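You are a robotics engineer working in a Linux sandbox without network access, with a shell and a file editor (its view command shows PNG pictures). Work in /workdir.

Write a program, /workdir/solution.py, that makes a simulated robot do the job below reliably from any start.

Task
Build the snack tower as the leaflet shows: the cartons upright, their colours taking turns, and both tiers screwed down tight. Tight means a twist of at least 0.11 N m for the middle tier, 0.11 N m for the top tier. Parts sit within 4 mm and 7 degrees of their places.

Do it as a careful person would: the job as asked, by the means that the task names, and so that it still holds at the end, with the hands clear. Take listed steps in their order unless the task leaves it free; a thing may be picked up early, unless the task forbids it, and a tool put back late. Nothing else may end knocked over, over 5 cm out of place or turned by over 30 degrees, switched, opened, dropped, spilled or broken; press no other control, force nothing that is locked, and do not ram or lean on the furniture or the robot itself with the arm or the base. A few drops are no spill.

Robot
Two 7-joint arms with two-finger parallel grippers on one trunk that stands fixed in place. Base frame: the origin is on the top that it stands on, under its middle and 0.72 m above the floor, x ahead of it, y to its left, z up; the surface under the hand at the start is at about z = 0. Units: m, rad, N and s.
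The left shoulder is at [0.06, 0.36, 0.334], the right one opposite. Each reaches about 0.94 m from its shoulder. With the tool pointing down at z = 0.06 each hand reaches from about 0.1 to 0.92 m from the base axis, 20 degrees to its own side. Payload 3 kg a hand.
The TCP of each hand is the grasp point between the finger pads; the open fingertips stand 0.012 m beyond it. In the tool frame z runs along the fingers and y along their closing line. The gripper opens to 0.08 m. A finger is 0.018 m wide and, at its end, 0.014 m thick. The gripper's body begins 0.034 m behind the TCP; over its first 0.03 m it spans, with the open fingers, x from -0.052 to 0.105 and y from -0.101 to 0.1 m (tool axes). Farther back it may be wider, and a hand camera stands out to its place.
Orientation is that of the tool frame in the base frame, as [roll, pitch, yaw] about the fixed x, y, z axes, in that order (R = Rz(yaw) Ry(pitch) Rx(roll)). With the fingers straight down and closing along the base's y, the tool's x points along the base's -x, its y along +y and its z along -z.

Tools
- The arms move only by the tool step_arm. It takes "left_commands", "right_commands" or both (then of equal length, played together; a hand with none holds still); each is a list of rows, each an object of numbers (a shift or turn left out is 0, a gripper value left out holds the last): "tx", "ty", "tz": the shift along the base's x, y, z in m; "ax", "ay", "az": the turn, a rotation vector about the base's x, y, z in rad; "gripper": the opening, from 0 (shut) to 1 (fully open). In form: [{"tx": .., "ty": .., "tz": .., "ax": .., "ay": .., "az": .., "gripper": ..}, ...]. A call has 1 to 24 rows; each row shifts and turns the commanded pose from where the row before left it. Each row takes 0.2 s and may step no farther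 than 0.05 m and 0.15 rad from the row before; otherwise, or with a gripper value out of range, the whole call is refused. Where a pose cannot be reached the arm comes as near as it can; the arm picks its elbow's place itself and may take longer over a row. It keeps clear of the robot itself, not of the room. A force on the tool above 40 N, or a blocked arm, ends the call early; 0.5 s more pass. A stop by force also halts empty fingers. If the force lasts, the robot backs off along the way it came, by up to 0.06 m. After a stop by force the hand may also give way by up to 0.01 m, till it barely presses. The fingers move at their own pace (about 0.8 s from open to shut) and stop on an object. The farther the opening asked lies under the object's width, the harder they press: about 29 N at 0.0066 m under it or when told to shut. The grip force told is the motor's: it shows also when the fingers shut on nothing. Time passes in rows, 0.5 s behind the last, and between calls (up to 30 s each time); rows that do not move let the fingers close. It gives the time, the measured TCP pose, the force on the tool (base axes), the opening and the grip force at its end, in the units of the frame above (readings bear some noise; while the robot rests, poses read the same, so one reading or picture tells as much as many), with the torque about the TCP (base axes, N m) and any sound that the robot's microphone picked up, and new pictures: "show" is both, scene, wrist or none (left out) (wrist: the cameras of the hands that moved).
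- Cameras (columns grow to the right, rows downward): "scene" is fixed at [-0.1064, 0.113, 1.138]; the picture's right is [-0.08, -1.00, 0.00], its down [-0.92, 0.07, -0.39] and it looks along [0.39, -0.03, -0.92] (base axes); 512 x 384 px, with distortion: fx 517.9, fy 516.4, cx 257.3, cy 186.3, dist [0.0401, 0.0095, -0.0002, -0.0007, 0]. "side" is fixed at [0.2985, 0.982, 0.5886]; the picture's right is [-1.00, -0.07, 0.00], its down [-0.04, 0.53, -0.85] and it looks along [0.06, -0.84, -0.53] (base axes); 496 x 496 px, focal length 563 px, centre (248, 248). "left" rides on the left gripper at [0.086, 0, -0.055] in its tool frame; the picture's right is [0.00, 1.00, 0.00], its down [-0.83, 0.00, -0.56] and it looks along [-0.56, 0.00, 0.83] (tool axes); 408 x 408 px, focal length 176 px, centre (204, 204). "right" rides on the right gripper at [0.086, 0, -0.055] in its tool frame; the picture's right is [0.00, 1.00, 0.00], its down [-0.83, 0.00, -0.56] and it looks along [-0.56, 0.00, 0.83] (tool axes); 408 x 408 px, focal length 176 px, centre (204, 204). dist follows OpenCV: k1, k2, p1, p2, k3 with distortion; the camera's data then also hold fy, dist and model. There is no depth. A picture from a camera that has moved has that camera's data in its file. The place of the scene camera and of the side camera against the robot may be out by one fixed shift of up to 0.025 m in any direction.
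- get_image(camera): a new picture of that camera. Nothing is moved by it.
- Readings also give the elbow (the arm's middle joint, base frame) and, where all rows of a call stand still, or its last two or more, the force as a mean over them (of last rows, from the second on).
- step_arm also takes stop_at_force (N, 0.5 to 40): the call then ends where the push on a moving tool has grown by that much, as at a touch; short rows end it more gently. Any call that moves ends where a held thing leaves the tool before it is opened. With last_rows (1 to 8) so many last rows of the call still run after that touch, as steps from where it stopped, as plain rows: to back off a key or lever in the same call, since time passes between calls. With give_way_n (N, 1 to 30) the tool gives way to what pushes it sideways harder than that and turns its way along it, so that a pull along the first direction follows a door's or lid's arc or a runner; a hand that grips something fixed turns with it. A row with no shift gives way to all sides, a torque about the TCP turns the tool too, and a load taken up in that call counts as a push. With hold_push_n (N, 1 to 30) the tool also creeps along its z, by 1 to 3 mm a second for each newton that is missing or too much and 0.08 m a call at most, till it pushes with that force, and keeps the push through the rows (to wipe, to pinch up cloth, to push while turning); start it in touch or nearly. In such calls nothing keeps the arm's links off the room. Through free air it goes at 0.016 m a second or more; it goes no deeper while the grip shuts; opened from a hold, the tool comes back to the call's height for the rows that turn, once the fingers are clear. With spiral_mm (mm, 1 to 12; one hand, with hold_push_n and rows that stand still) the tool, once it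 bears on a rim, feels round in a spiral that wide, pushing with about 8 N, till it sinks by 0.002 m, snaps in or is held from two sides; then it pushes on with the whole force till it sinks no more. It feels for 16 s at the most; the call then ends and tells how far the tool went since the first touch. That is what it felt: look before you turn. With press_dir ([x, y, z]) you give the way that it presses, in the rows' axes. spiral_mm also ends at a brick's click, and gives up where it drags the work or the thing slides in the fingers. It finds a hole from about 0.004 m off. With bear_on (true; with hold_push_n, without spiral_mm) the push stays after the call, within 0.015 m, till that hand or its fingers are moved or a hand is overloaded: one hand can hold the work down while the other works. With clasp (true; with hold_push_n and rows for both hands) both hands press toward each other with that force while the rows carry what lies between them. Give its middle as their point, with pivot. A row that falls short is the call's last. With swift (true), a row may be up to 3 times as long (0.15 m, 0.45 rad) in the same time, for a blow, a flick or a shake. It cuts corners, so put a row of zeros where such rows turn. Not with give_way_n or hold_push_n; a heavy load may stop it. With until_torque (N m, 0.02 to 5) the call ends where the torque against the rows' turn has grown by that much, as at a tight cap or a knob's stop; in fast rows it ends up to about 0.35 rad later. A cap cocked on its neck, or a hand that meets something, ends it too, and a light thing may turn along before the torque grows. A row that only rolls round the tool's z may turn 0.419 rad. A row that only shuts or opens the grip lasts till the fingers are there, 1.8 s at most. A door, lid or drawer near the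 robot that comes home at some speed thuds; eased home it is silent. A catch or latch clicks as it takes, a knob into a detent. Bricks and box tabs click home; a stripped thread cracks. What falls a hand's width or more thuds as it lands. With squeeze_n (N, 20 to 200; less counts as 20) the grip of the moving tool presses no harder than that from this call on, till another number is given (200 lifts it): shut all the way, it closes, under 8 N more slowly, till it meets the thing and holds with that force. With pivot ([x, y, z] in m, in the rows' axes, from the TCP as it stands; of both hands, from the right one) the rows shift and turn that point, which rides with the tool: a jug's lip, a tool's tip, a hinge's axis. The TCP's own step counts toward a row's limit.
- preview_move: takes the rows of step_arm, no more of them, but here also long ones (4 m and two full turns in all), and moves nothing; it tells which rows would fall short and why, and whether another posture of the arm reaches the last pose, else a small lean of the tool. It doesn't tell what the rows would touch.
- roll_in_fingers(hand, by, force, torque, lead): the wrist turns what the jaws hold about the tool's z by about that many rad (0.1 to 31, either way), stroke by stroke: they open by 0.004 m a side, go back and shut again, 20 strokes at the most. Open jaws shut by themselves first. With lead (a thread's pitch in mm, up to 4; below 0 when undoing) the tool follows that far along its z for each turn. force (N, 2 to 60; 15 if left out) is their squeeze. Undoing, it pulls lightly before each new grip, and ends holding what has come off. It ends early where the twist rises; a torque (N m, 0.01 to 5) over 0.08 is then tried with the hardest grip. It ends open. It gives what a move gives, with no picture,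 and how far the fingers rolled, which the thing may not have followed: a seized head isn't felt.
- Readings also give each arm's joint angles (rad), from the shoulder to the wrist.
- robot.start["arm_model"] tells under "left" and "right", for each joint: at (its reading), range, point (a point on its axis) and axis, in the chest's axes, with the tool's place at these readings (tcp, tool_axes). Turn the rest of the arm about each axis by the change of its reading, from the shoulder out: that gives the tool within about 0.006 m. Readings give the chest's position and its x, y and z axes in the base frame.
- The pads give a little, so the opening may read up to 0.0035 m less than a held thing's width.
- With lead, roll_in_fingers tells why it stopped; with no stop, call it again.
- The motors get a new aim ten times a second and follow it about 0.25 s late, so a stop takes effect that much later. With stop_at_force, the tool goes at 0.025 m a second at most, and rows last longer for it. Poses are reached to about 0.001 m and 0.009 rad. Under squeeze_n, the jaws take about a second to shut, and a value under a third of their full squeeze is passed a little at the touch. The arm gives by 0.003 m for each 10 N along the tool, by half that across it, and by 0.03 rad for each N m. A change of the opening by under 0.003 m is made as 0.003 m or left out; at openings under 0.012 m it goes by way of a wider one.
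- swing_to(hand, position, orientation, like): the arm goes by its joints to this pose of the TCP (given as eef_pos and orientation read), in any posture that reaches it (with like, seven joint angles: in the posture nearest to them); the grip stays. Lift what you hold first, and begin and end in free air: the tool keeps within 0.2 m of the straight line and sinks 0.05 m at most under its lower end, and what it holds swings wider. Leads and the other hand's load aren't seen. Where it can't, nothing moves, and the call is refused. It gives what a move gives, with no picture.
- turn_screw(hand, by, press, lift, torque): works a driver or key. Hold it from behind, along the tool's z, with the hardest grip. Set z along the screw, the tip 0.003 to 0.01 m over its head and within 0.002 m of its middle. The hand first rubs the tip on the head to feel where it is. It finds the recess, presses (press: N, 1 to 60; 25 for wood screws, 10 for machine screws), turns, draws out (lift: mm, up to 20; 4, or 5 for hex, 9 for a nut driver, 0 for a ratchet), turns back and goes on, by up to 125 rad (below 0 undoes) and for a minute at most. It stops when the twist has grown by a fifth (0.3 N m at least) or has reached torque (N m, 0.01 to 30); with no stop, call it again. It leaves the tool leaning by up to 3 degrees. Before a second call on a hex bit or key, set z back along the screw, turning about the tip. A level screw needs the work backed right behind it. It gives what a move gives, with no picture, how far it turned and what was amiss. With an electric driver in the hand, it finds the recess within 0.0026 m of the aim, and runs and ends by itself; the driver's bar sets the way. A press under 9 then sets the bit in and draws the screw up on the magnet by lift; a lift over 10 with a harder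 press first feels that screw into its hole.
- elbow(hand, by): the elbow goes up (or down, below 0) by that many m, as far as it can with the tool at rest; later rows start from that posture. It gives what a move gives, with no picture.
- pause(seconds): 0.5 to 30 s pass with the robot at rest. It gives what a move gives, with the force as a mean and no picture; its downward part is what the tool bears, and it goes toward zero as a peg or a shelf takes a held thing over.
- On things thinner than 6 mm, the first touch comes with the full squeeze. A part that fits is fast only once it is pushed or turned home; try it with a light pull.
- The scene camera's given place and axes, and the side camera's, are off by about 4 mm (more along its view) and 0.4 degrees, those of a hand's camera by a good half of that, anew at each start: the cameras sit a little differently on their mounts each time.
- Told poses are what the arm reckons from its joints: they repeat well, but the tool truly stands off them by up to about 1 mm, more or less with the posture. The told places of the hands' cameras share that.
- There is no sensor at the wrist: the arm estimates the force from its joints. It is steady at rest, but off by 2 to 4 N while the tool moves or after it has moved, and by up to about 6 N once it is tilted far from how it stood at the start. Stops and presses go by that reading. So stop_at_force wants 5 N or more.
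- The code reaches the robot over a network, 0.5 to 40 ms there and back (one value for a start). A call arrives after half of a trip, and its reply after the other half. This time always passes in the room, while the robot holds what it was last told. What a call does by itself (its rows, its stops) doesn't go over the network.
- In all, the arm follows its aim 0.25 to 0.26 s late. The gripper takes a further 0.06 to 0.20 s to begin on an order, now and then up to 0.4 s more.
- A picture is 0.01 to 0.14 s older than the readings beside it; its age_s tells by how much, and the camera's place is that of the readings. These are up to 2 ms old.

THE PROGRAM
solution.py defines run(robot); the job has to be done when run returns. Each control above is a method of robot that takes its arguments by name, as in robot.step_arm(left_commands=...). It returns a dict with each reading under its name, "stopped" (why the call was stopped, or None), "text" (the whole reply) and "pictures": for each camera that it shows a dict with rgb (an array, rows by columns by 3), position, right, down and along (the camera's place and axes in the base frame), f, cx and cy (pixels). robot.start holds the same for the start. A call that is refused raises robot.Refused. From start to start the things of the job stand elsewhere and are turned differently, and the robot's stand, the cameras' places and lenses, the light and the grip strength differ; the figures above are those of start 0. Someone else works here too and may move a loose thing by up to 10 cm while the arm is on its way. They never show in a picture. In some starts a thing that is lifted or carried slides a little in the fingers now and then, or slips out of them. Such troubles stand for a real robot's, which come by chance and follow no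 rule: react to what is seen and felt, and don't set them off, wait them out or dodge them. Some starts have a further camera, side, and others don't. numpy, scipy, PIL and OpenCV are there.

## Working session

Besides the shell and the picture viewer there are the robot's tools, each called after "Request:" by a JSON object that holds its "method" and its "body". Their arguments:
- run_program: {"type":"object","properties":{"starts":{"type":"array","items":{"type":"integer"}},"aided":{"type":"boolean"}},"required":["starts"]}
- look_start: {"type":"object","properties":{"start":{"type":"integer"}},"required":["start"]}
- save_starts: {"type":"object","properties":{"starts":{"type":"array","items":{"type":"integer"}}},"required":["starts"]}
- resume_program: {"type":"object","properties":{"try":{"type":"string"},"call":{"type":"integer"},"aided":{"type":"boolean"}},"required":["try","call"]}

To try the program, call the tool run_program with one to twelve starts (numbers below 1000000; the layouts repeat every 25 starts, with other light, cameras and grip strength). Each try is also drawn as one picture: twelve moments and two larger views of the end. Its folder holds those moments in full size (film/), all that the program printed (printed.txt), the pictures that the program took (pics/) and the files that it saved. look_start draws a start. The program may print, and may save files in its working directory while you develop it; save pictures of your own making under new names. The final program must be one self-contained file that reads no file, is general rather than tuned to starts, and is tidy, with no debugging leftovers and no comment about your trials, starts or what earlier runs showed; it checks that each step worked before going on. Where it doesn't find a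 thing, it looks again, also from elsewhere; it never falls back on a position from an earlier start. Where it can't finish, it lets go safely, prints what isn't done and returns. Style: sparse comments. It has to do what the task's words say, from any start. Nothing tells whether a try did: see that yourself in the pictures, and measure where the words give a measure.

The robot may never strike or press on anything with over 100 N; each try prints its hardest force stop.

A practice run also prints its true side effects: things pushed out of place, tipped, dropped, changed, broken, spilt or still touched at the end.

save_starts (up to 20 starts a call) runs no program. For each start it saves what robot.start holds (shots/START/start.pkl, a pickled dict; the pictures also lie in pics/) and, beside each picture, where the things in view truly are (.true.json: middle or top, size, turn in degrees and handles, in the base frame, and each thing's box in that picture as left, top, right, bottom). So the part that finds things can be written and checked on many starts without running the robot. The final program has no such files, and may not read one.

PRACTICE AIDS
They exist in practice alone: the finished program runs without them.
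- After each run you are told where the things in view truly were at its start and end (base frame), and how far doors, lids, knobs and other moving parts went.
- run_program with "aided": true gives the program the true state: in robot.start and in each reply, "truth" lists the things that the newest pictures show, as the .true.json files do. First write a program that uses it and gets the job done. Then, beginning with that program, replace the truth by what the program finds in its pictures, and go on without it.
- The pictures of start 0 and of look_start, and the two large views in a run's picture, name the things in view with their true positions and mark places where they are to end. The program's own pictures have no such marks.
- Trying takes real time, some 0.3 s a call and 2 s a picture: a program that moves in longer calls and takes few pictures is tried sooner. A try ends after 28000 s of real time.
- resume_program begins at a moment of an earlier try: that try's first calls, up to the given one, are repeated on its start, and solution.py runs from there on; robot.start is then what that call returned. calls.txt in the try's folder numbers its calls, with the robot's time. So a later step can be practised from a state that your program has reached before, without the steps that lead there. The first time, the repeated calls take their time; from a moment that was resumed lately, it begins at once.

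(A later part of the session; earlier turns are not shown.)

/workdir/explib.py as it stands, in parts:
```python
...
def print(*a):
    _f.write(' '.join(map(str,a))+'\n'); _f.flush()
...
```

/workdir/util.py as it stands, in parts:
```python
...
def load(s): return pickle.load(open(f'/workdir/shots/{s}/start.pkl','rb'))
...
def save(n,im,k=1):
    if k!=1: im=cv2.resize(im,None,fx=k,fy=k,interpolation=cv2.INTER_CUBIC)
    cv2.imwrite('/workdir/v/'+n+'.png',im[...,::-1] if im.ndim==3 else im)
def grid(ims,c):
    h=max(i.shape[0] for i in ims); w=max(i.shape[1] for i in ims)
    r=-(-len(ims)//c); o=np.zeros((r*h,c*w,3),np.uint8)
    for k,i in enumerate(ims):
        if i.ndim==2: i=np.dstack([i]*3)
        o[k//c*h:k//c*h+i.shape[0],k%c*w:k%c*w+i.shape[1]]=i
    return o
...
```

Request:
{"method": "run_program", "body": {"starts": [8,12,13,14,15,16,17,18,19,20,21,23], "aided": true}}

```text
start 8: the program ran to its end; ended at 11 s after 6 calls; force stops 0; side effects: none; picture: runs/006_start8/film.png
truly, at the start (base frame, m): gold tower base middle [0.353, -0.004, 0.062], turned 4.0 degrees; red biscuit carton middle [0.448, 0.304, 0.052], turned 22.0 degrees; teal biscuit carton middle [0.241, 0.323, 0.052], turned 75.0 degrees; red biscuit carton middle [0.417, 0.226, 0.052], turned 2.0 degrees; teal biscuit carton middle [0.334, 0.289, 0.052], turned 151.0 degrees; red biscuit carton middle [0.284, 0.235, 0.052], turned 64.0 degrees; teal biscuit carton middle [0.357, 0.333, 0.052], turned -2.0 degrees; pink sweet carton middle [0.458, 0.353, 0.036], turned 17.0 degrees; yellow sweet carton middle [0.422, 0.474, 0.009], turned 169.0 degrees; pink sweet carton middle [0.251, 0.411, 0.036], turned 85.0 degrees; yellow sweet carton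 middle [0.363, 0.393, 0.036], turned 149.0 degrees; purple ribbon hoop middle [0.479, -0.399, 0.019], turned 176.0 degrees; orange lollipop middle [0.276, -0.327, 0.015], turned -6.0 degrees; orange lollipop middle [0.359, -0.432, 0.015], turned 83.0 degrees; orange lollipop middle [0.327, -0.479, 0.01], turned -62.0 degrees; middle tier middle [0.34, -0.223, 0.047], turned -88.0 degrees
truly, at the end (base frame, m): gold tower base middle [0.353, -0.004, 0.062], turned 4.0 degrees; red biscuit carton middle [0.448, 0.304, 0.052], turned 22.0 degrees; teal biscuit carton middle [0.241, 0.323, 0.052], turned 75.0 degrees; red biscuit carton middle [0.417, 0.226, 0.052], turned 2.0 degrees; teal biscuit carton middle [0.334, 0.289, 0.052], turned 151.0 degrees; red biscuit carton middle [0.284, 0.235, 0.052], turned 64.0 degrees; teal biscuit carton middle [0.357, 0.333, 0.052], turned -2.0 degrees; pink sweet carton middle [0.458, 0.353, 0.036], turned 17.0 degrees; yellow sweet carton middle [0.422, 0.474, 0.009], turned 169.0 degrees; pink sweet carton middle [0.251, 0.411, 0.036], turned 85.0 degrees; yellow sweet carton middle [0.363, 0.393, 0.036], turned 149.0 degrees; purple ribbon hoop middle [0.479, -0.399, 0.019], turned 176.0 degrees; orange lollipop middle [0.276, -0.327, 0.015], turned -6.0 degrees; orange lollipop middle [0.359, -0.432, 0.015], turned 83.0 degrees; orange lollipop middle [0.327, -0.479, 0.01], turned -62.0 degrees; middle tier middle [0.34, -0.223, 0.047], turned -88.0 degrees

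start 12: the program ran to its end; ended at 10 s after 6 calls; force stops 0; side effects: none; picture: runs/006_start12/film.png
truly, at the start (base frame, m): gold tower base middle [0.344, 0.114, 0.062], turned -87.0 degrees; red biscuit carton middle [0.247, 0.449, 0.052], turned 164.0 degrees; teal biscuit carton middle [0.345, 0.541, 0.052], turned 101.0 degrees; red biscuit carton middle [0.427, 0.316, 0.052], turned -87.0 degrees; teal biscuit carton middle [0.37, 0.43, 0.052], turned -118.0 degrees; red biscuit carton middle [0.339, 0.335, 0.052], turned -120.0 degrees; teal biscuit carton middle [0.445, 0.477, 0.052], turned 143.0 degrees; pink sweet carton middle [0.279, 0.593, 0.019], turned 22.0 degrees; yellow sweet carton middle [0.247, 0.379, 0.036], turned 59.0 degrees; pink sweet carton middle [0.238, 0.311, 0.036], turned -124.0 degrees; yellow sweet carton middle [0.261, 0.219, 0.009], turned 169.0 degrees; purple ribbon hoop middle [0.526, -0.262, 0.019], turned 177.0 degrees; orange lollipop middle [0.251, -0.374, 0.007], turned -82.0 degrees; orange lollipop middle [0.184, -0.294, 0.007], turned -48.0 degrees; orange lollipop middle [0.296, -0.277, 0.015], turned 180.0 degrees; middle tier middle [0.237, -0.107, 0.047], turned -65.0 degrees
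truly, at the end (base frame, m): gold tower base middle [0.344, 0.114, 0.062], turned -87.0 degrees; red biscuit carton middle [0.247, 0.449, 0.052], turned 164.0 degrees; teal biscuit carton middle [0.345, 0.541, 0.052], turned 101.0 degrees; red biscuit carton middle [0.427, 0.316, 0.052], turned -87.0 degrees; teal biscuit carton middle [0.37, 0.43, 0.052], turned -118.0 degrees; red biscuit carton middle [0.339, 0.335, 0.052], turned -120.0 degrees; teal biscuit carton middle [0.445, 0.477, 0.052], turned 143.0 degrees; pink sweet carton middle [0.279, 0.593, 0.019], turned 22.0 degrees; yellow sweet carton middle [0.247, 0.379, 0.036], turned 59.0 degrees; pink sweet carton middle [0.238, 0.311, 0.036], turned -124.0 degrees; yellow sweet carton middle [0.261, 0.219, 0.009], turned 169.0 degrees; purple ribbon hoop middle [0.526, -0.262, 0.019], turned 177.0 degrees; orange lollipop middle [0.251, -0.374, 0.007], turned -82.0 degrees; orange lollipop middle [0.184, -0.294, 0.007], turned -48.0 degrees; orange lollipop middle [0.296, -0.277, 0.015], turned 180.0 degrees; middle tier middle [0.237, -0.107, 0.047], turned -65.0 degrees

start 13: the program ran to its end; ended at 11 s after 6 calls; force stops 0; side effects: none; picture: runs/006_start13/film.png
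truly, at the start (base frame, m): gold tower base middle [0.338, 0.088, 0.062], turned -81.0 degrees; red biscuit carton middle [0.424, 0.603, 0.011], turned 48.0 degrees; teal biscuit carton middle [0.459, 0.5, 0.052], turned 161.0 degrees; red biscuit carton middle [0.196, 0.312, 0.011], turned -106.0 degrees; teal biscuit carton middle [0.241, 0.195, 0.02], turned -179.0 degrees; red biscuit carton middle [0.345, 0.412, 0.052], turned 167.0 degrees; teal biscuit carton middle [0.341, 0.269, 0.052], turned 5.0 degrees; pink sweet carton middle [0.444, 0.448, 0.036], turned -59.0 degrees; yellow sweet carton middle [0.428, 0.217, 0.009], turned 0.0 degrees; pink sweet carton middle [0.335, 0.358, 0.036], turned -6.0 degrees; yellow sweet carton middle [0.325, 0.324, 0.036], turned -4.0 degrees; purple ribbon hoop middle [0.524, -0.306, 0.019], turned -100.0 degrees; orange lollipop middle [0.17, -0.267, 0.007], turned -125.0 degrees; orange lollipop middle [0.337, -0.324, 0.015], turned -7.0 degrees; orange lollipop middle [0.321, -0.393, 0.012], turned 130.0 degrees; middle tier middle [0.245, -0.128, 0.047], turned -162.0 degrees
truly, at the end (base frame, m): gold tower base middle [0.338, 0.088, 0.062], turned -81.0 degrees; red biscuit carton middle [0.424, 0.603, 0.011], turned 48.0 degrees; teal biscuit carton middle [0.459, 0.5, 0.052], turned 161.0 degrees; red biscuit carton middle [0.196, 0.312, 0.011], turned -106.0 degrees; teal biscuit carton middle [0.241, 0.195, 0.02], turned -179.0 degrees; red biscuit carton middle [0.345, 0.412, 0.052], turned 167.0 degrees; teal biscuit carton middle [0.341, 0.269, 0.052], turned 5.0 degrees; pink sweet carton middle [0.444, 0.448, 0.036], turned -59.0 degrees; yellow sweet carton middle [0.428, 0.217, 0.009],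 turned 0.0 degrees; pink sweet carton middle [0.335, 0.358, 0.036], turned -6.0 degrees; yellow sweet carton middle [0.325, 0.324, 0.036], turned -4.0 degrees; purple ribbon hoop middle [0.524, -0.306, 0.019], turned -100.0 degrees; orange lollipop middle [0.17, -0.267, 0.007], turned -125.0 degrees; orange lollipop middle [0.337, -0.324, 0.015], turned -7.0 degrees; orange lollipop middle [0.321, -0.393, 0.012], turned 130.0 degrees; middle tier middle [0.245, -0.128, 0.047], turned -162.0 degrees

start 14: the program ran to its end; ended at 12 s after 6 calls; force stops 0; side effects: none; picture: runs/006_start14/film.png
truly, at the start (base frame, m): gold tower base middle [0.341, 0.005, 0.062], turned -87.0 degrees; red biscuit carton middle [0.45, 0.439, 0.052], turned 102.0 degrees; teal biscuit carton middle [0.261, 0.371, 0.052], turned 87.0 degrees; red biscuit carton middle [0.505, 0.147, 0.047], turned 164.0 degrees; teal biscuit carton middle [0.248, 0.237, 0.052], turned -174.0 degrees; red biscuit carton middle [0.445, 0.371, 0.052], turned -120.0 degrees; teal biscuit carton middle [0.367, 0.406, 0.052], turned -5.0 degrees; pink sweet carton middle [0.402, 0.284, 0.036], turned 65.0 degrees; yellow sweet carton middle [0.264, 0.313, 0.036], turned 133.0 degrees; pink sweet carton middle [0.268, 0.44, 0.036], turned 99.0 degrees; yellow sweet carton middle [0.317, 0.181, 0.036], turned 46.0 degrees; purple ribbon hoop middle [0.467, -0.425, 0.019], turned -155.0 degrees; orange lollipop middle [0.237, -0.414, 0.007], turned -62.0 degrees; orange lollipop middle [0.431, -0.293, 0.015], turned 175.0 degrees; orange lollipop middle [0.354, -0.429, 0.015], turned -37.0 degrees; middle tier middle [0.296, -0.23, 0.047], turned 30.0 degrees
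truly, at the end (base frame, m): gold tower base middle [0.341, 0.005, 0.062], turned -87.0 degrees; red biscuit carton middle [0.45, 0.439, 0.052], turned 102.0 degrees; teal biscuit carton middle [0.261, 0.371, 0.052], turned 87.0 degrees; red biscuit carton middle [0.505, 0.147, 0.047], turned 164.0 degrees; teal biscuit carton middle [0.248, 0.237, 0.052], turned -174.0 degrees; red biscuit carton middle [0.445, 0.371, 0.052], turned -120.0 degrees; teal biscuit carton middle [0.367, 0.406, 0.052], turned -5.0 degrees; pink sweet carton middle [0.402, 0.284, 0.036], turned 65.0 degrees; yellow sweet carton middle [0.264, 0.313, 0.036], turned 133.0 degrees; pink sweet carton middle [0.268, 0.44, 0.036], turned 99.0 degrees; yellow sweet carton middle [0.317, 0.181, 0.036], turned 46.0 degrees; purple ribbon hoop middle [0.467, -0.425, 0.019], turned -155.0 degrees; orange lollipop middle [0.237, -0.414, 0.007], turned -62.0 degrees; orange lollipop middle [0.431, -0.293, 0.015], turned 175.0 degrees; orange lollipop middle [0.354, -0.429, 0.015], turned -37.0 degrees; middle tier middle [0.296, -0.23, 0.047], turned 30.0 degrees

start 15: the program ran to its end; ended at 10 s after 6 calls; force stops 0; side effects: none; picture: runs/006_start15/film.png
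truly, at the start (base frame, m): gold tower base middle [0.316, 0.092, 0.062], turned -10.0 degrees; red biscuit carton middle [0.422, 0.591, 0.011], turned 140.0 degrees; teal biscuit carton middle [0.25, 0.507, 0.052], turned 84.0 degrees; red biscuit carton middle [0.416, 0.315, 0.052], turned 14.0 degrees; teal biscuit carton middle [0.303, 0.369, 0.052], turned 173.0 degrees; red biscuit carton middle [0.48, 0.331, 0.011], turned -176.0 degrees; teal biscuit carton middle [0.314, 0.273, 0.052], turned -176.0 degrees; pink sweet carton middle [0.365, 0.461, 0.036], turned 56.0 degrees; yellow sweet carton middle [0.234, 0.389, 0.036], turned 157.0 degrees; pink sweet carton middle [0.445, 0.478, 0.036], turned 110.0 degrees; yellow sweet carton middle [0.447, 0.549, 0.033], turned -91.0 degrees; purple ribbon hoop middle [0.392, -0.323, 0.019], turned 105.0 degrees; orange lollipop middle [0.177, -0.362, 0.007], turned -28.0 degrees; orange lollipop middle [0.238, -0.269, 0.015], turned -8.0 degrees; orange lollipop middle [0.421, -0.177, 0.015], turned 16.0 degrees; middle tier middle [0.234, -0.125, 0.047], turned -178.0 degrees
truly, at the end (base frame, m): gold tower base middle [0.316, 0.092, 0.062], turned -10.0 degrees; red biscuit carton middle [0.422, 0.591, 0.011], turned 140.0 degrees; teal biscuit carton middle [0.25, 0.507, 0.052], turned 84.0 degrees; red biscuit carton middle [0.416, 0.315, 0.052], turned 14.0 degrees; teal biscuit carton middle [0.303, 0.369, 0.052], turned 173.0 degrees; red biscuit carton middle [0.48, 0.331, 0.011], turned -176.0 degrees; teal biscuit carton middle [0.314, 0.273, 0.052], turned -176.0 degrees; pink sweet carton middle [0.365, 0.461, 0.036], turned 56.0 degrees; yellow sweet carton middle [0.234, 0.389, 0.036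], turned 157.0 degrees; pink sweet carton middle [0.445, 0.478, 0.036], turned 110.0 degrees; yellow sweet carton middle [0.447, 0.549, 0.033], turned -91.0 degrees; purple ribbon hoop middle [0.392, -0.323, 0.019], turned 105.0 degrees; orange lollipop middle [0.177, -0.362, 0.007], turned -28.0 degrees; orange lollipop middle [0.238, -0.269, 0.015], turned -8.0 degrees; orange lollipop middle [0.421, -0.177, 0.015], turned 16.0 degrees; middle tier middle [0.234, -0.125, 0.047], turned -178.0 degrees

start 16: the program ran to its end; ended at 13 s after 6 calls; force stops 0; side effects: none; picture: runs/006_start16/film.png
truly, at the start (base frame, m): gold tower base middle [0.317, 0.024, 0.062], turned -89.0 degrees; red biscuit carton middle [0.33, 0.355, 0.052], turned 161.0 degrees; teal biscuit carton middle [0.374, 0.23, 0.052], turned -48.0 degrees; red biscuit carton middle [0.464, 0.177, 0.052], turned 32.0 degrees; teal biscuit carton middle [0.389, 0.327, 0.052], turned 110.0 degrees; red biscuit carton middle [0.449, 0.236, 0.052], turned -148.0 degrees; teal biscuit carton middle [0.192, 0.212, 0.011], turned -126.0 degrees; pink sweet carton middle [0.319, 0.448, 0.036], turned -143.0 degrees; yellow sweet carton middle [0.209, 0.279, 0.009], turned 118.0 degrees; pink sweet carton middle [0.262, 0.422, 0.036], turned -135.0 degrees; yellow sweet carton middle [0.512, 0.344, 0.009], turned -117.0 degrees; purple ribbon hoop middle [0.435, -0.466, 0.019], turned -55.0 degrees; orange lollipop middle [0.219, -0.352, 0.012], turned 154.0 degrees; orange lollipop middle [0.242, -0.49, 0.007], turned 113.0 degrees; orange lollipop middle [0.227, -0.395, 0.012], turned 9.0 degrees; middle tier middle [0.27, -0.185, 0.047], turned 98.0 degrees
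truly, at the end (base frame, m): gold tower base middle [0.317, 0.024, 0.062], turned -89.0 degrees; red biscuit carton middle [0.33, 0.355, 0.052], turned 161.0 degrees; teal biscuit carton middle [0.374, 0.23, 0.052], turned -48.0 degrees; red biscuit carton middle [0.464, 0.177, 0.052], turned 32.0 degrees; teal biscuit carton middle [0.389, 0.327, 0.052], turned 110.0 degrees; red biscuit carton middle [0.449, 0.236, 0.052], turned -148.0 degrees; teal biscuit carton middle [0.192, 0.212, 0.011], turned -126.0 degrees; pink sweet carton middle [0.319, 0.448, 0.036], turned -143.0 degrees; yellow sweet carton middle [0.209, 0.279, 0.009], turned 118.0 degrees; pink sweet carton middle [0.262, 0.422, 0.036], turned -135.0 degrees; yellow sweet carton middle [0.512, 0.344, 0.009], turned -117.0 degrees; purple ribbon hoop middle [0.435, -0.466, 0.019], turned -55.0 degrees; orange lollipop middle [0.219, -0.352, 0.012], turned 154.0 degrees; orange lollipop middle [0.242, -0.49, 0.007], turned 113.0 degrees; orange lollipop middle [0.227, -0.395, 0.012], turned 9.0 degrees; middle tier middle [0.27, -0.185, 0.047], turned 98.0 degrees

start 17: the program ran to its end; ended at 12 s after 6 calls; force stops 0; side effects: none; picture: runs/006_start17/film.png
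truly, at the start (base frame, m): gold tower base middle [0.313, 0.004, 0.062], turned 86.0 degrees; red biscuit carton middle [0.301, 0.387, 0.052], turned -107.0 degrees; teal biscuit carton middle [0.369, 0.112, 0.027], turned -19.0 degrees; red biscuit carton middle [0.194, 0.248, 0.011], turned -111.0 degrees; teal biscuit carton middle [0.337, 0.315, 0.052], turned -111.0 degrees; red biscuit carton middle [0.331, 0.238, 0.052], turned 89.0 degrees; teal biscuit carton middle [0.286, 0.107, 0.043], turned 116.0 degrees; pink sweet carton middle [0.495, 0.267, 0.013], turned 90.0 degrees; yellow sweet carton middle [0.266, 0.493, 0.009], turned 37.0 degrees; pink sweet carton middle [0.481, 0.387, 0.028], turned 103.0 degrees; yellow sweet carton middle [0.391, 0.335, 0.036], turned -82.0 degrees; purple ribbon hoop middle [0.449, -0.459, 0.017], turned -71.0 degrees; orange lollipop middle [0.215, -0.476, 0.012], turned 140.0 degrees; orange lollipop middle [0.289, -0.401, 0.015], turned -176.0 degrees; orange lollipop middle [0.32, -0.256, 0.015], turned 32.0 degrees; middle tier middle [0.211, -0.236, 0.046], turned 93.0 degrees
truly, at the end (base frame, m): gold tower base middle [0.313, 0.004, 0.062], turned 86.0 degrees; red biscuit carton middle [0.301, 0.387, 0.052], turned -107.0 degrees; teal biscuit carton middle [0.369, 0.112, 0.027], turned -19.0 degrees; red biscuit carton middle [0.194, 0.248, 0.011], turned -111.0 degrees; teal biscuit carton middle [0.337, 0.315, 0.052], turned -111.0 degrees; red biscuit carton middle [0.331, 0.238, 0.052], turned 89.0 degrees; teal biscuit carton middle [0.286, 0.107, 0.043], turned 116.0 degrees; pink sweet carton middle [0.495, 0.267, 0.013], turned 90.0 degrees; yellow sweet carton middle [0.266, 0.493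, 0.009], turned 37.0 degrees; pink sweet carton middle [0.481, 0.387, 0.028], turned 103.0 degrees; yellow sweet carton middle [0.391, 0.335, 0.036], turned -82.0 degrees; purple ribbon hoop middle [0.449, -0.459, 0.017], turned -71.0 degrees; orange lollipop middle [0.215, -0.476, 0.012], turned 140.0 degrees; orange lollipop middle [0.289, -0.401, 0.015], turned -176.0 degrees; orange lollipop middle [0.32, -0.256, 0.015], turned 32.0 degrees; middle tier middle [0.211, -0.236, 0.046], turned 93.0 degrees

start 18: the program ran to its end; ended at 13 s after 6 calls; force stops 0; side effects: none; picture: runs/006_start18/film.png
truly, at the start (base frame, m): gold tower base middle [0.355, -0.085, 0.062], turned -158.0 degrees; red biscuit carton middle [0.524, 0.271, 0.011], turned -119.0 degrees; teal biscuit carton middle [0.207, 0.19, 0.015], turned -39.0 degrees; red biscuit carton middle [0.337, 0.348, 0.052], turned 100.0 degrees; teal biscuit carton middle [0.386, 0.118, 0.052], turned 105.0 degrees; red biscuit carton middle [0.275, 0.186, 0.052], turned 4.0 degrees; teal biscuit carton middle [0.194, 0.095, 0.011], turned 126.0 degrees; pink sweet carton middle [0.413, 0.352, 0.036], turned -153.0 degrees; yellow sweet carton middle [0.505, 0.205, 0.024], turned -100.0 degrees; pink sweet carton middle [0.465, 0.118, 0.036], turned 40.0 degrees; yellow sweet carton middle [0.402, 0.241, 0.036], turned -91.0 degrees; purple ribbon hoop middle [0.42, -0.582, 0.018], turned 123.0 degrees; orange lollipop middle [0.376, -0.429, 0.015], turned -118.0 degrees; orange lollipop middle [0.225, -0.51, 0.012], turned 29.0 degrees; orange lollipop middle [0.457, -0.389, 0.015], turned 138.0 degrees; middle tier middle [0.308, -0.315, 0.047], turned -90.0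 degrees
truly, at the end (base frame, m): gold tower base middle [0.355, -0.085, 0.062], turned -158.0 degrees; red biscuit carton middle [0.524, 0.271, 0.011], turned -119.0 degrees; teal biscuit carton middle [0.207, 0.19, 0.015], turned -39.0 degrees; red biscuit carton middle [0.337, 0.348, 0.052], turned 100.0 degrees; teal biscuit carton middle [0.386, 0.118, 0.052], turned 105.0 degrees; red biscuit carton middle [0.275, 0.186, 0.052], turned 4.0 degrees; teal biscuit carton middle [0.194, 0.095, 0.011], turned 126.0 degrees; pink sweet carton middle [0.413, 0.352, 0.036], turned -153.0 degrees; yellow sweet carton middle [0.505, 0.205, 0.024], turned -100.0 degrees; pink sweet carton middle [0.465, 0.118, 0.036], turned 40.0 degrees; yellow sweet carton middle [0.402, 0.241, 0.036], turned -91.0 degrees; purple ribbon hoop middle [0.42, -0.582, 0.018], turned 123.0 degrees; orange lollipop middle [0.376, -0.429, 0.015], turned -118.0 degrees; orange lollipop middle [0.225, -0.51, 0.012], turned 29.0 degrees; orange lollipop middle [0.457, -0.389, 0.015], turned 138.0 degrees; middle tier middle [0.308, -0.315, 0.047], turned -90.0 degrees

start 19: the program ran to its end; ended at 10 s after 6 calls; force stops 0; side effects: none; picture: runs/006_start19/film.png
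truly, at the start (base frame, m): gold tower base middle [0.267, 0.083, 0.062], turned 95.0 degrees; red biscuit carton middle [0.401, 0.483, 0.052], turned 77.0 degrees; teal biscuit carton middle [0.436, 0.339, 0.052], turned 120.0 degrees; red biscuit carton middle [0.251, 0.397, 0.052], turned -6.0 degrees; teal biscuit carton middle [0.403, 0.42, 0.052], turned 18.0 degrees; red biscuit carton middle [0.476, 0.209, 0.044], turned 174.0 degrees; teal biscuit carton middle [0.354, 0.302, 0.052], turned -122.0 degrees; pink sweet carton middle [0.489, 0.448, 0.009], turned 63.0 degrees; yellow sweet carton middle [0.237, 0.302, 0.036], turned -156.0 degrees; pink sweet carton middle [0.302, 0.409, 0.036], turned -100.0 degrees; yellow sweet carton middle [0.24, 0.508, 0.036], turned -67.0 degrees; purple ribbon hoop middle [0.466, -0.395, 0.019], turned 37.0 degrees; orange lollipop middle [0.218, -0.289, 0.007], turned 3.0 degrees; orange lollipop middle [0.424, -0.161, 0.015], turned 28.0 degrees; orange lollipop middle [0.349, -0.394, 0.015], turned -175.0 degrees; middle tier middle [0.219, -0.144, 0.046], turned -51.0 degrees
truly, at the end (base frame, m): gold tower base middle [0.267, 0.083, 0.062], turned 95.0 degrees; red biscuit carton middle [0.401, 0.483, 0.052], turned 77.0 degrees; teal biscuit carton middle [0.436, 0.339, 0.052], turned 120.0 degrees; red biscuit carton middle [0.251, 0.397, 0.052], turned -6.0 degrees; teal biscuit carton middle [0.403, 0.42, 0.052], turned 18.0 degrees; red biscuit carton middle [0.476, 0.209, 0.044], turned 174.0 degrees; teal biscuit carton middle [0.354, 0.302, 0.052], turned -122.0 degrees; pink sweet carton middle [0.489, 0.448, 0.009], turned 63.0 degrees; yellow sweet carton middle [0.237, 0.302, 0.036],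 turned -156.0 degrees; pink sweet carton middle [0.302, 0.409, 0.036], turned -100.0 degrees; yellow sweet carton middle [0.24, 0.508, 0.036], turned -67.0 degrees; purple ribbon hoop middle [0.466, -0.395, 0.019], turned 37.0 degrees; orange lollipop middle [0.218, -0.289, 0.007], turned 3.0 degrees; orange lollipop middle [0.424, -0.161, 0.015], turned 28.0 degrees; orange lollipop middle [0.349, -0.394, 0.015], turned -175.0 degrees; middle tier middle [0.219, -0.144, 0.046], turned -51.0 degrees

start 20: the program ran to its end; ended at 10 s after 6 calls; force stops 0; side effects: none; picture: runs/006_start20/film.png
truly, at the start (base frame, m): gold tower base middle [0.317, 0.03, 0.062], turned -92.0 degrees; red biscuit carton middle [0.46, 0.411, 0.052], turned 8.0 degrees; teal biscuit carton middle [0.433, 0.105, 0.022], turned 148.0 degrees; red biscuit carton middle [0.434, 0.307, 0.052], turned 56.0 degrees; teal biscuit carton middle [0.385, 0.411, 0.052], turned -177.0 degrees; red biscuit carton middle [0.186, 0.28, 0.011], turned -62.0 degrees; teal biscuit carton middle [0.314, 0.175, 0.052], turned 157.0 degrees; pink sweet carton middle [0.304, 0.348, 0.036], turned -89.0 degrees; yellow sweet carton middle [0.411, 0.223, 0.036], turned 148.0 degrees; pink sweet carton middle [0.393, 0.17, 0.036], turned 143.0 degrees; yellow sweet carton middle [0.249, 0.218, 0.036], turned -157.0 degrees; purple ribbon hoop middle [0.428, -0.398, 0.019], turned -102.0 degrees; orange lollipop middle [0.216, -0.316, 0.007], turned 10.0 degrees; orange lollipop middle [0.301, -0.425, 0.015], turned 163.0 degrees; orange lollipop middle [0.317, -0.314, 0.015], turned -54.0 degrees; middle tier middle [0.271, -0.18, 0.047], turned -179.0 degrees
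truly, at the end (base frame, m): gold tower base middle [0.317, 0.03, 0.062], turned -92.0 degrees; red biscuit carton middle [0.46, 0.411, 0.052], turned 8.0 degrees; teal biscuit carton middle [0.433, 0.105, 0.022], turned 148.0 degrees; red biscuit carton middle [0.434, 0.307, 0.052], turned 56.0 degrees; teal biscuit carton middle [0.385, 0.411, 0.052], turned -177.0 degrees; red biscuit carton middle [0.186, 0.28, 0.011], turned -62.0 degrees; teal biscuit carton middle [0.314, 0.175, 0.052], turned 157.0 degrees; pink sweet carton middle [0.304, 0.348, 0.036], turned -89.0 degrees; yellow sweet carton middle [0.411, 0.223, 0.036], turned 148.0 degrees; pink sweet carton middle [0.393, 0.17, 0.036], turned 143.0 degrees; yellow sweet carton middle [0.249, 0.218, 0.036], turned -157.0 degrees; purple ribbon hoop middle [0.428, -0.398, 0.019], turned -102.0 degrees; orange lollipop middle [0.216, -0.316, 0.007], turned 10.0 degrees; orange lollipop middle [0.301, -0.425, 0.015], turned 163.0 degrees; orange lollipop middle [0.317, -0.314, 0.015], turned -54.0 degrees; middle tier middle [0.271, -0.18, 0.047], turned -179.0 degrees

start 21: the program ran to its end; ended at 11 s after 6 calls; force stops 0; side effects: none; picture: runs/006_start21/film.png
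truly, at the start (base frame, m): gold tower base middle [0.307, 0.07, 0.062], turned 88.0 degrees; red biscuit carton middle [0.417, 0.488, 0.052], turned -95.0 degrees; teal biscuit carton middle [0.198, 0.34, 0.017], turned -154.0 degrees; red biscuit carton middle [0.306, 0.564, 0.011], turned 1.0 degrees; teal biscuit carton middle [0.254, 0.377, 0.052], turned -106.0 degrees; red biscuit carton middle [0.145, 0.454, 0.024], turned -1.0 degrees; teal biscuit carton middle [0.326, 0.289, 0.052], turned 8.0 degrees; pink sweet carton middle [0.269, 0.441, 0.036], turned 101.0 degrees; yellow sweet carton middle [0.226, 0.252, 0.036], turned 82.0 degrees; pink sweet carton middle [0.339, 0.431, 0.036], turned -158.0 degrees; yellow sweet carton middle [0.3, 0.22, 0.036], turned 110.0 degrees; purple ribbon hoop middle [0.473, -0.371, 0.019], turned 127.0 degrees; orange lollipop middle [0.316, -0.37, 0.015], turned -173.0 degrees; orange lollipop middle [0.171, -0.398, 0.007], turned -11.0 degrees; orange lollipop middle [0.304, -0.281, 0.017], turned 9.0 degrees; middle tier middle [0.277, -0.186, 0.047], turned -174.0 degrees
truly, at the end (base frame, m): gold tower base middle [0.307, 0.07, 0.062], turned 88.0 degrees; red biscuit carton middle [0.417, 0.488, 0.052], turned -95.0 degrees; teal biscuit carton middle [0.198, 0.34, 0.017], turned -154.0 degrees; red biscuit carton middle [0.306, 0.564, 0.011], turned 1.0 degrees; teal biscuit carton middle [0.254, 0.377, 0.052], turned -106.0 degrees; red biscuit carton middle [0.145, 0.454, 0.024], turned -1.0 degrees; teal biscuit carton middle [0.326, 0.289, 0.052], turned 8.0 degrees; pink sweet carton middle [0.269, 0.441, 0.036], turned 101.0 degrees; yellow sweet carton middle [0.226, 0.252, 0.036], turned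 82.0 degrees; pink sweet carton middle [0.339, 0.431, 0.036], turned -158.0 degrees; yellow sweet carton middle [0.3, 0.22, 0.036], turned 110.0 degrees; purple ribbon hoop middle [0.473, -0.371, 0.019], turned 127.0 degrees; orange lollipop middle [0.316, -0.37, 0.015], turned -173.0 degrees; orange lollipop middle [0.171, -0.398, 0.007], turned -11.0 degrees; orange lollipop middle [0.304, -0.281, 0.017], turned 9.0 degrees; middle tier middle [0.277, -0.186, 0.047], turned -174.0 degrees

start 23: the program ran to its end; ended at 10 s after 6 calls; force stops 0; side effects: none; picture: runs/006_start23/film.png
truly, at the start (base frame, m): gold tower base middle [0.359, 0.13, 0.062], turned -83.0 degrees; red biscuit carton middle [0.442, 0.473, 0.052], turned -111.0 degrees; teal biscuit carton middle [0.453, 0.542, 0.052], turned 128.0 degrees; red biscuit carton middle [0.394, 0.613, 0.011], turned 165.0 degrees; teal biscuit carton middle [0.444, 0.316, 0.052], turned 96.0 degrees; red biscuit carton middle [0.379, 0.47, 0.052], turned 106.0 degrees; teal biscuit carton middle [0.335, 0.312, 0.052], turned -1.0 degrees; pink sweet carton middle [0.257, 0.519, 0.036], turned -69.0 degrees; yellow sweet carton middle [0.26, 0.395, 0.036], turned 8.0 degrees; pink sweet carton middle [0.213, 0.441, 0.009], turned 86.0 degrees; yellow sweet carton middle [0.251, 0.287, 0.036], turned 76.0 degrees; purple ribbon hoop middle [0.472, -0.35, 0.018], turned 148.0 degrees; orange lollipop middle [0.216, -0.298, 0.012], turned 45.0 degrees; orange lollipop middle [0.267, -0.38, 0.015], turned -105.0 degrees; orange lollipop middle [0.345, -0.115, 0.015], turned 142.0 degrees; middle tier middle [0.22, -0.123, 0.046], turned -10.0 degrees
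truly, at the end (base frame, m): gold tower base middle [0.359, 0.13, 0.062], turned -83.0 degrees; red biscuit carton middle [0.442, 0.473, 0.052], turned -111.0 degrees; teal biscuit carton middle [0.453, 0.542, 0.052], turned 128.0 degrees; red biscuit carton middle [0.394, 0.613, 0.011], turned 165.0 degrees; teal biscuit carton middle [0.444, 0.316, 0.052], turned 96.0 degrees; red biscuit carton middle [0.379, 0.47, 0.052], turned 106.0 degrees; teal biscuit carton middle [0.335, 0.312, 0.052], turned -1.0 degrees; pink sweet carton middle [0.257, 0.519, 0.036], turned -69.0 degrees; yellow sweet carton middle [0.26, 0.395, 0.036], turned 8.0 degrees; pink sweet carton middle [0.213, 0.441, 0.009], turned 86.0 degrees; yellow sweet carton middle [0.251, 0.287, 0.036], turned 76.0 degrees; purple ribbon hoop middle [0.472, -0.35, 0.018], turned 148.0 degrees; orange lollipop middle [0.216, -0.298, 0.012], turned 45.0 degrees; orange lollipop middle [0.267, -0.38, 0.015], turned -105.0 degrees; orange lollipop middle [0.345, -0.115, 0.015], turned 142.0 degrees; middle tier middle [0.22, -0.123, 0.046], turned -10.0 degrees
```

```bash
cd /workdir && cat > t1.py <<'E'
from util import *
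L=pickle.load(open('runs/005_start33/log.pkl','rb'))
print([(i,l['tag'],l['cam']) for i,l in enumerate(L)])
ims=[l['pic']['rgb'] for l in L if l['cam'] in('left','right')]
save('a',grid([cv2.resize(i[:350],None,fx=.7,fy=.7,interpolation=cv2.INTER_AREA) for i in ims[12:]],6))
E
python t1.py
```

```text
[(0, 'survey', 'right'), (1, 'survey', 'left'), (2, 'survey', 'right'), (3, 'survey', 'right'), (4, 'survey', 'right'), (5, 'survey', 'right'), (6, 'survey', 'right'), (7, 'survey', 'right'), (8, 'survey', 'right'), (9, 'survey', 'right'), (10, 'survey', 'right'), (11, 'survey', 'right'), (12, 'survey', 'right'), (13, 'survey', 'right'), (14, 'survey', 'right'), (15, 'survey', 'right'), (16, 'survey', 'right'), (17, 'survey', 'right'), (18, 'survey', 'right'), (19, 'survey', 'right'), (20, 'survey', 'right'), (21, 'survey', 'right'), (22, 'survey', 'right'), (23, 'survey', 'right'), (24, 'survey', 'right'), (25, 'survey', 'right'), (26, 'survey', 'right'), (27, 'survey', 'right')]
```

View /workdir/v/a.png

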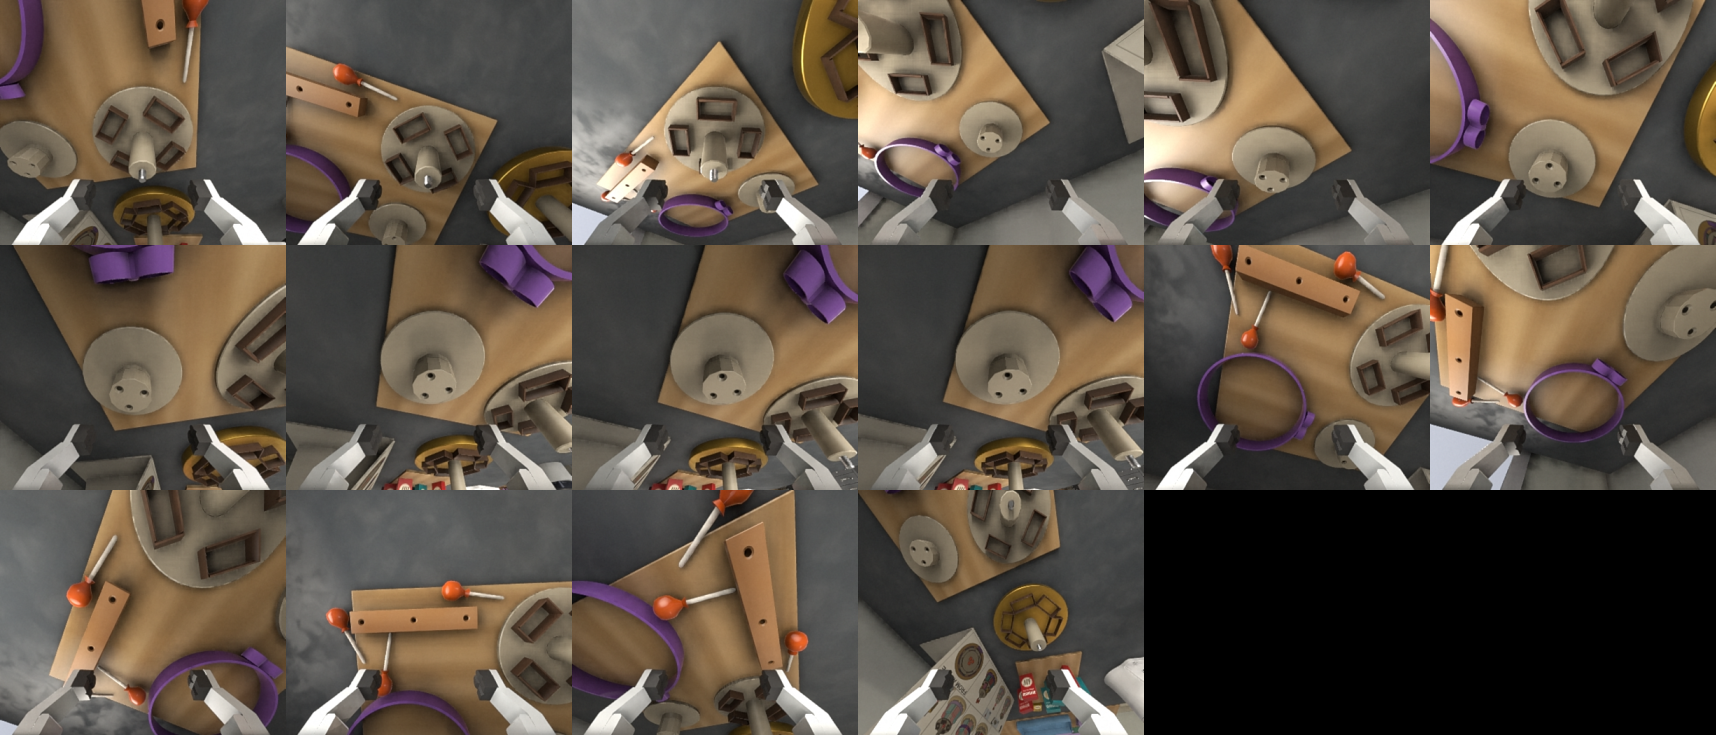

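```bash
mkdir -p /workdir/src && cd /workdir && cat > src/s1_geom.py <<'E'
"""Builds the snack tower: big cartons, hoop, middle tier, small cartons, top tier, lollipops."""
import itertools

import cv2
import numpy as np
from scipy import ndimage
from scipy.spatial.transform import Rotation

# ---------------------------------------------------------------- geometry

DEG = np.pi / 180
UP = np.array([0.0, 0.0, 1.0])
DOWN = np.diag([-1.0, 1.0, -1.0, 1.0])


def turn(axis, angle):
    angle = np.asarray(angle, float)
    i, j = (axis + 1) % 3, (axis + 2) % 3
    T = np.zeros(angle.shape + (4, 4))
    T[..., axis, axis] = T[..., 3, 3] = 1
    T[..., i, i] = T[..., j, j] = np.cos(angle)
    T[..., j, i] = np.sin(angle)
    T[..., i, j] = -T[..., j, i]
    return T


def rx(angle):
    return turn(0, angle)


def ry(angle):
    return turn(1, angle)


def rz(angle):
    return turn(2, angle)


def at(x=0.0, y=0.0, z=0.0):
    p = np.stack(np.broadcast_arrays(x, y, z), -1)
    T = np.zeros(p.shape[:-1] + (4, 4)) + np.eye(4)
    T[..., :3, 3] = p
    return T


def pos(T):
    return T[..., :3, 3]


def axes(T):
    return T[..., :3, :3]


def placed(T, p):
    T = T.copy()
    T[..., :3, 3] = p
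    return T


def inv(T):
    return np.linalg.inv(T)


def apply(T, points):
    return points @ axes(T).swapaxes(-1, -2) + pos(T)[..., None, :]


def norm(v):
    return np.sqrt(np.einsum('...i,...i', v, v))


def unit(v):
    return v / np.maximum(norm(v), 1e-12)[..., None]


def dot(a, b):
    return np.einsum('...i,...i', a, b)


def offset(goal, start):
    """Shift and rotation vector, in base axes, from one pose to another."""
    spin = Rotation.from_matrix(axes(goal) @ axes(start).swapaxes(-1, -2)).as_rotvec()
    return np.concatenate([pos(goal) - pos(start), spin], -1)


def nudged(T, step):
    out = placed(T, pos(T) + step[:3])
    out[:3, :3] = Rotation.from_rotvec(step[3:]).as_matrix() @ axes(T)
    return out


def heading(T):
    return np.arctan2(T[..., 1, 0], T[..., 0, 0])


def lean(T):
    return np.arccos(np.clip(T[..., 2, 2], -1, 1))


def mesh(*ranges):
    return [g.ravel() for g in np.meshgrid(*ranges, indexing='ij')]


# A solid is a box or a z-cylinder with these half sizes, grown by a radius.
SOLID = np.dtype([('T', float, (4, 4)), ('half', float, 3), ('round', bool), ('grow', float), ('paint', 'U6')])


def box(T, size, paint=''):
    T = T.reshape(-1, 4, 4)
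    s = np.zeros(len(T), SOLID)
    s['T'], s['half'], s['paint'] = T, np.array(size) / 2, paint
    return s


def block(x, y, z, paint=''):
    return box(at(np.mean(x), np.mean(y), np.mean(z)), (np.ptp(x), np.ptp(y), np.ptp(z)), paint)


def drum(radius, low, high, paint='', T=np.eye(4)):
    s = box(T @ at(z=(low + high) / 2), (2 * radius, 2 * radius, high - low), paint)
    s['round'] = True
    return s


def ball(centre, radius, paint=''):
    s = box(at(*centre), (0, 0, 0), paint)
    s['grow'] = radius
    return s


def join(*solids):
    return np.concatenate(solids, -1) if solids else np.zeros(0, SOLID)


def moved(solids, T):
    out = np.broadcast_to(solids, T.shape[:-2] + solids.shape[-1:]).copy()
    out['T'] = T[..., None, :, :] @ solids['T']
    return out


def grown(solids, by):
    out = solids.copy()
    out['grow'] += by
    return out


def nearest_in(s, points):
    R, half = axes(s['T']), s['half']
    p = ((points - pos(s['T']))[:, None] @ R)[:, 0]
    q = np.clip(p, -half, half)
    scale = np.minimum(1, half[:, 0] / np.maximum(norm(p[:, :2]), 1e-9))
    q[:, :2] = np.where(s['round'][:, None], p[:, :2] * scale[:, None], q[:, :2])
    return (R @ q[..., None])[..., 0] + pos(s['T'])


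def extent(s, directions):
    local, half = np.abs(directions @ axes(s['T'])), s['half'][:, None]
    flat = np.where(s['round'][:, None], half[..., 0] * norm(local[..., :2]), dot(local[..., :2], half[..., :2]))
    return flat + local[..., 2] * half[..., 2] + s['grow'][:, None]


def gaps(a, b):
    """Lower bounds on the distances of pairs of solids, by separating axes."""
    p = pos(a['T'])
    for _ in range(2):
        q = nearest_in(b, p)
        p = nearest_in(a, q)
    u, v = axes(a['T']).swapaxes(1, 2), axes(b['T']).swapaxes(1, 2)
    crossed = np.cross(u[:, :, None], v[:, None]).reshape(-1, 9, 3)
    n = unit(np.concatenate([u, v, crossed, (p - q)[:, None], (p - nearest_in(b, p))[:, None]], 1) + 1e-9 * UP)
    return (np.abs(dot(n, (pos(a['T']) - pos(b['T']))[:, None])) - extent(a, n) - extent(b, n)).max(1)


def clearance(bodies, others, limit=0.02):
    """For each row of solids, its least distance to the others, up to a limit."""
    out = np.full(len(bodies), float(limit))
    flat = bodies.ravel()
    if len(flat) == 0 or len(others) == 0:
        return out
    centres, radii = pos(flat['T']), norm(flat['half']) + flat['grow']
    spans, middles = extent(others, np.eye(3)[None]) + limit, pos(others['T'])
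    low, high = (centres - radii[:, None]).min(0), (centres + radii[:, None]).max(0)
    own = extent(flat, np.eye(3)[None])
    pairs = [(np.flatnonzero((np.abs(centres - middles[k]) < own + spans[k]).all(1)), k)
             for k in np.flatnonzero(((middles + spans > low) & (middles - spans < high)).all(1))]
    if not any(len(i) for i, _ in pairs):
        return out
    i, k = np.concatenate([i for i, _ in pairs]), np.concatenate([np.full(len(i), k) for i, k in pairs])
    row = i // bodies.shape[1]
    apart = norm(centres[i] - nearest_in(others[k], centres[i])) - others['grow'][k]
    np.minimum.at(out, row, apart - (flat['half'].min(1) + flat['grow'])[i])
    unsure = (apart - radii[i] < out[row] - 1e-9) & (out[row] > -0.004)
    if unsure.any():
        np.minimum.at(out, row[unsure], gaps(flat[i[unsure]], others[k[unsure]]))
    return out


def ray_spans(origin, directions, s):
    """Where rays (rows) enter and leave solids (columns); entry > exit is a miss."""
    R, half = axes(s['T']), s['half'] + s['grow'][:, None]
    o = ((origin - pos(s['T']))[:, None] @ R)[:, 0]
    d = (directions @ R).swapaxes(0, 1) + 1e-12
    a, b = (-half - o) / d, (half - o) / d
    enter, leave = np.minimum(a, b).max(2), np.maximum(a, b).min(2)
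    is_ball = ~s['half'].any(1)
    curved = s['round'] | is_ball
    keep = np.stack([curved, curved, is_ball], 1)[curved]
    o, d = o[curved] * keep, d[:, curved] * keep
    middle = -dot(o, d) / dot(d, d)
    square = middle ** 2 - (dot(o, o) - half[curved, 0] ** 2) / dot(d, d)
    root = np.sign(square) * np.sqrt(np.abs(square))
    enter[:, curved] = np.maximum(enter[:, curved], middle - root)
    leave[:, curved] = np.minimum(leave[:, curved], middle + root)
    return enter, leave
E
cat > t1.py <<'E'
from util import *
L=pickle.load(open('runs/005_start33/log.pkl','rb'))
M=pickle.load(open('runs/003_start0/log.pkl','rb'))
N=pickle.load(open('runs/005_start25/log.pkl','rb'))
print([(i,l['tag'],l['cam']) for i,l in enumerate(N)])
def c(l,x,y,w,k): return cv2.resize(l['pic']['rgb'][y:y+w,x:x+w],None,fx=k,fy=k,interpolation=cv2.INTER_CUBIC)
save('a',grid([c(M[3],100,20,170,3),c(M[9],150,100,128,4),c(M[10],125,120,170,3),c(M[10],0,130,170,3),c(L[24],30,50,170,3),c(L[16],0,0,170,3),c(M[10],0,220,170,3),c(L[26],250,220,158,3.2),c(M[8],110,20,200,2.55)],3))
E
python t1.py; head -c 900 runs/005_start33/calls.txt; ls runs/005_start33 runs/005_start33/pics | head -20
```

```text
[(0, 'survey', 'right'), (1, 'survey', 'left'), (2, 'survey', 'right'), (3, '', 'right'), (4, 'survey', 'right'), (5, 'survey', 'right'), (6, 'survey', 'right'), (7, 'survey', 'right'), (8, '', 'right'), (9, 'survey', 'right'), (10, 'survey', 'right'), (11, 'survey', 'right'), (12, '', 'right')]
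1 2.7 s step_arm
2 4.2 s step_arm
3 5.0 s step_arm
4 6.5 s step_arm
5 8.0 s step_arm
6 9.6 s step_arm
7 11.1 s step_arm
8 12.4 s step_arm
9 13.8 s step_arm
10 14.7 s step_arm
11 16.2 s step_arm
12 17.7 s step_arm
13 19.3 s step_arm
14 20.8 s step_arm
15 22.4 s step_arm
16 23.1 s step_arm
17 24.7 s step_arm
18 26.2 s step_arm
19 27.4 s step_arm
20 28.8 s step_arm
21 29.6 s step_arm
22 31.7 s step_arm
23 33.4 s step_arm
24 34.5 s step_arm
25 36.1 s step_arm
26 39.4 s step_arm
27 41.0 s step_arm
runs/005_start33:
calls.txt
film
film.png
log.pkl
out.txt
pics
printed.txt
solution.py

runs/005_start33/pics:
000_left.json
000_left.png
000_right.json
000_right.png
000_scene.json
000_scene.png
000_side.json
000_side.png
001_left.json
```

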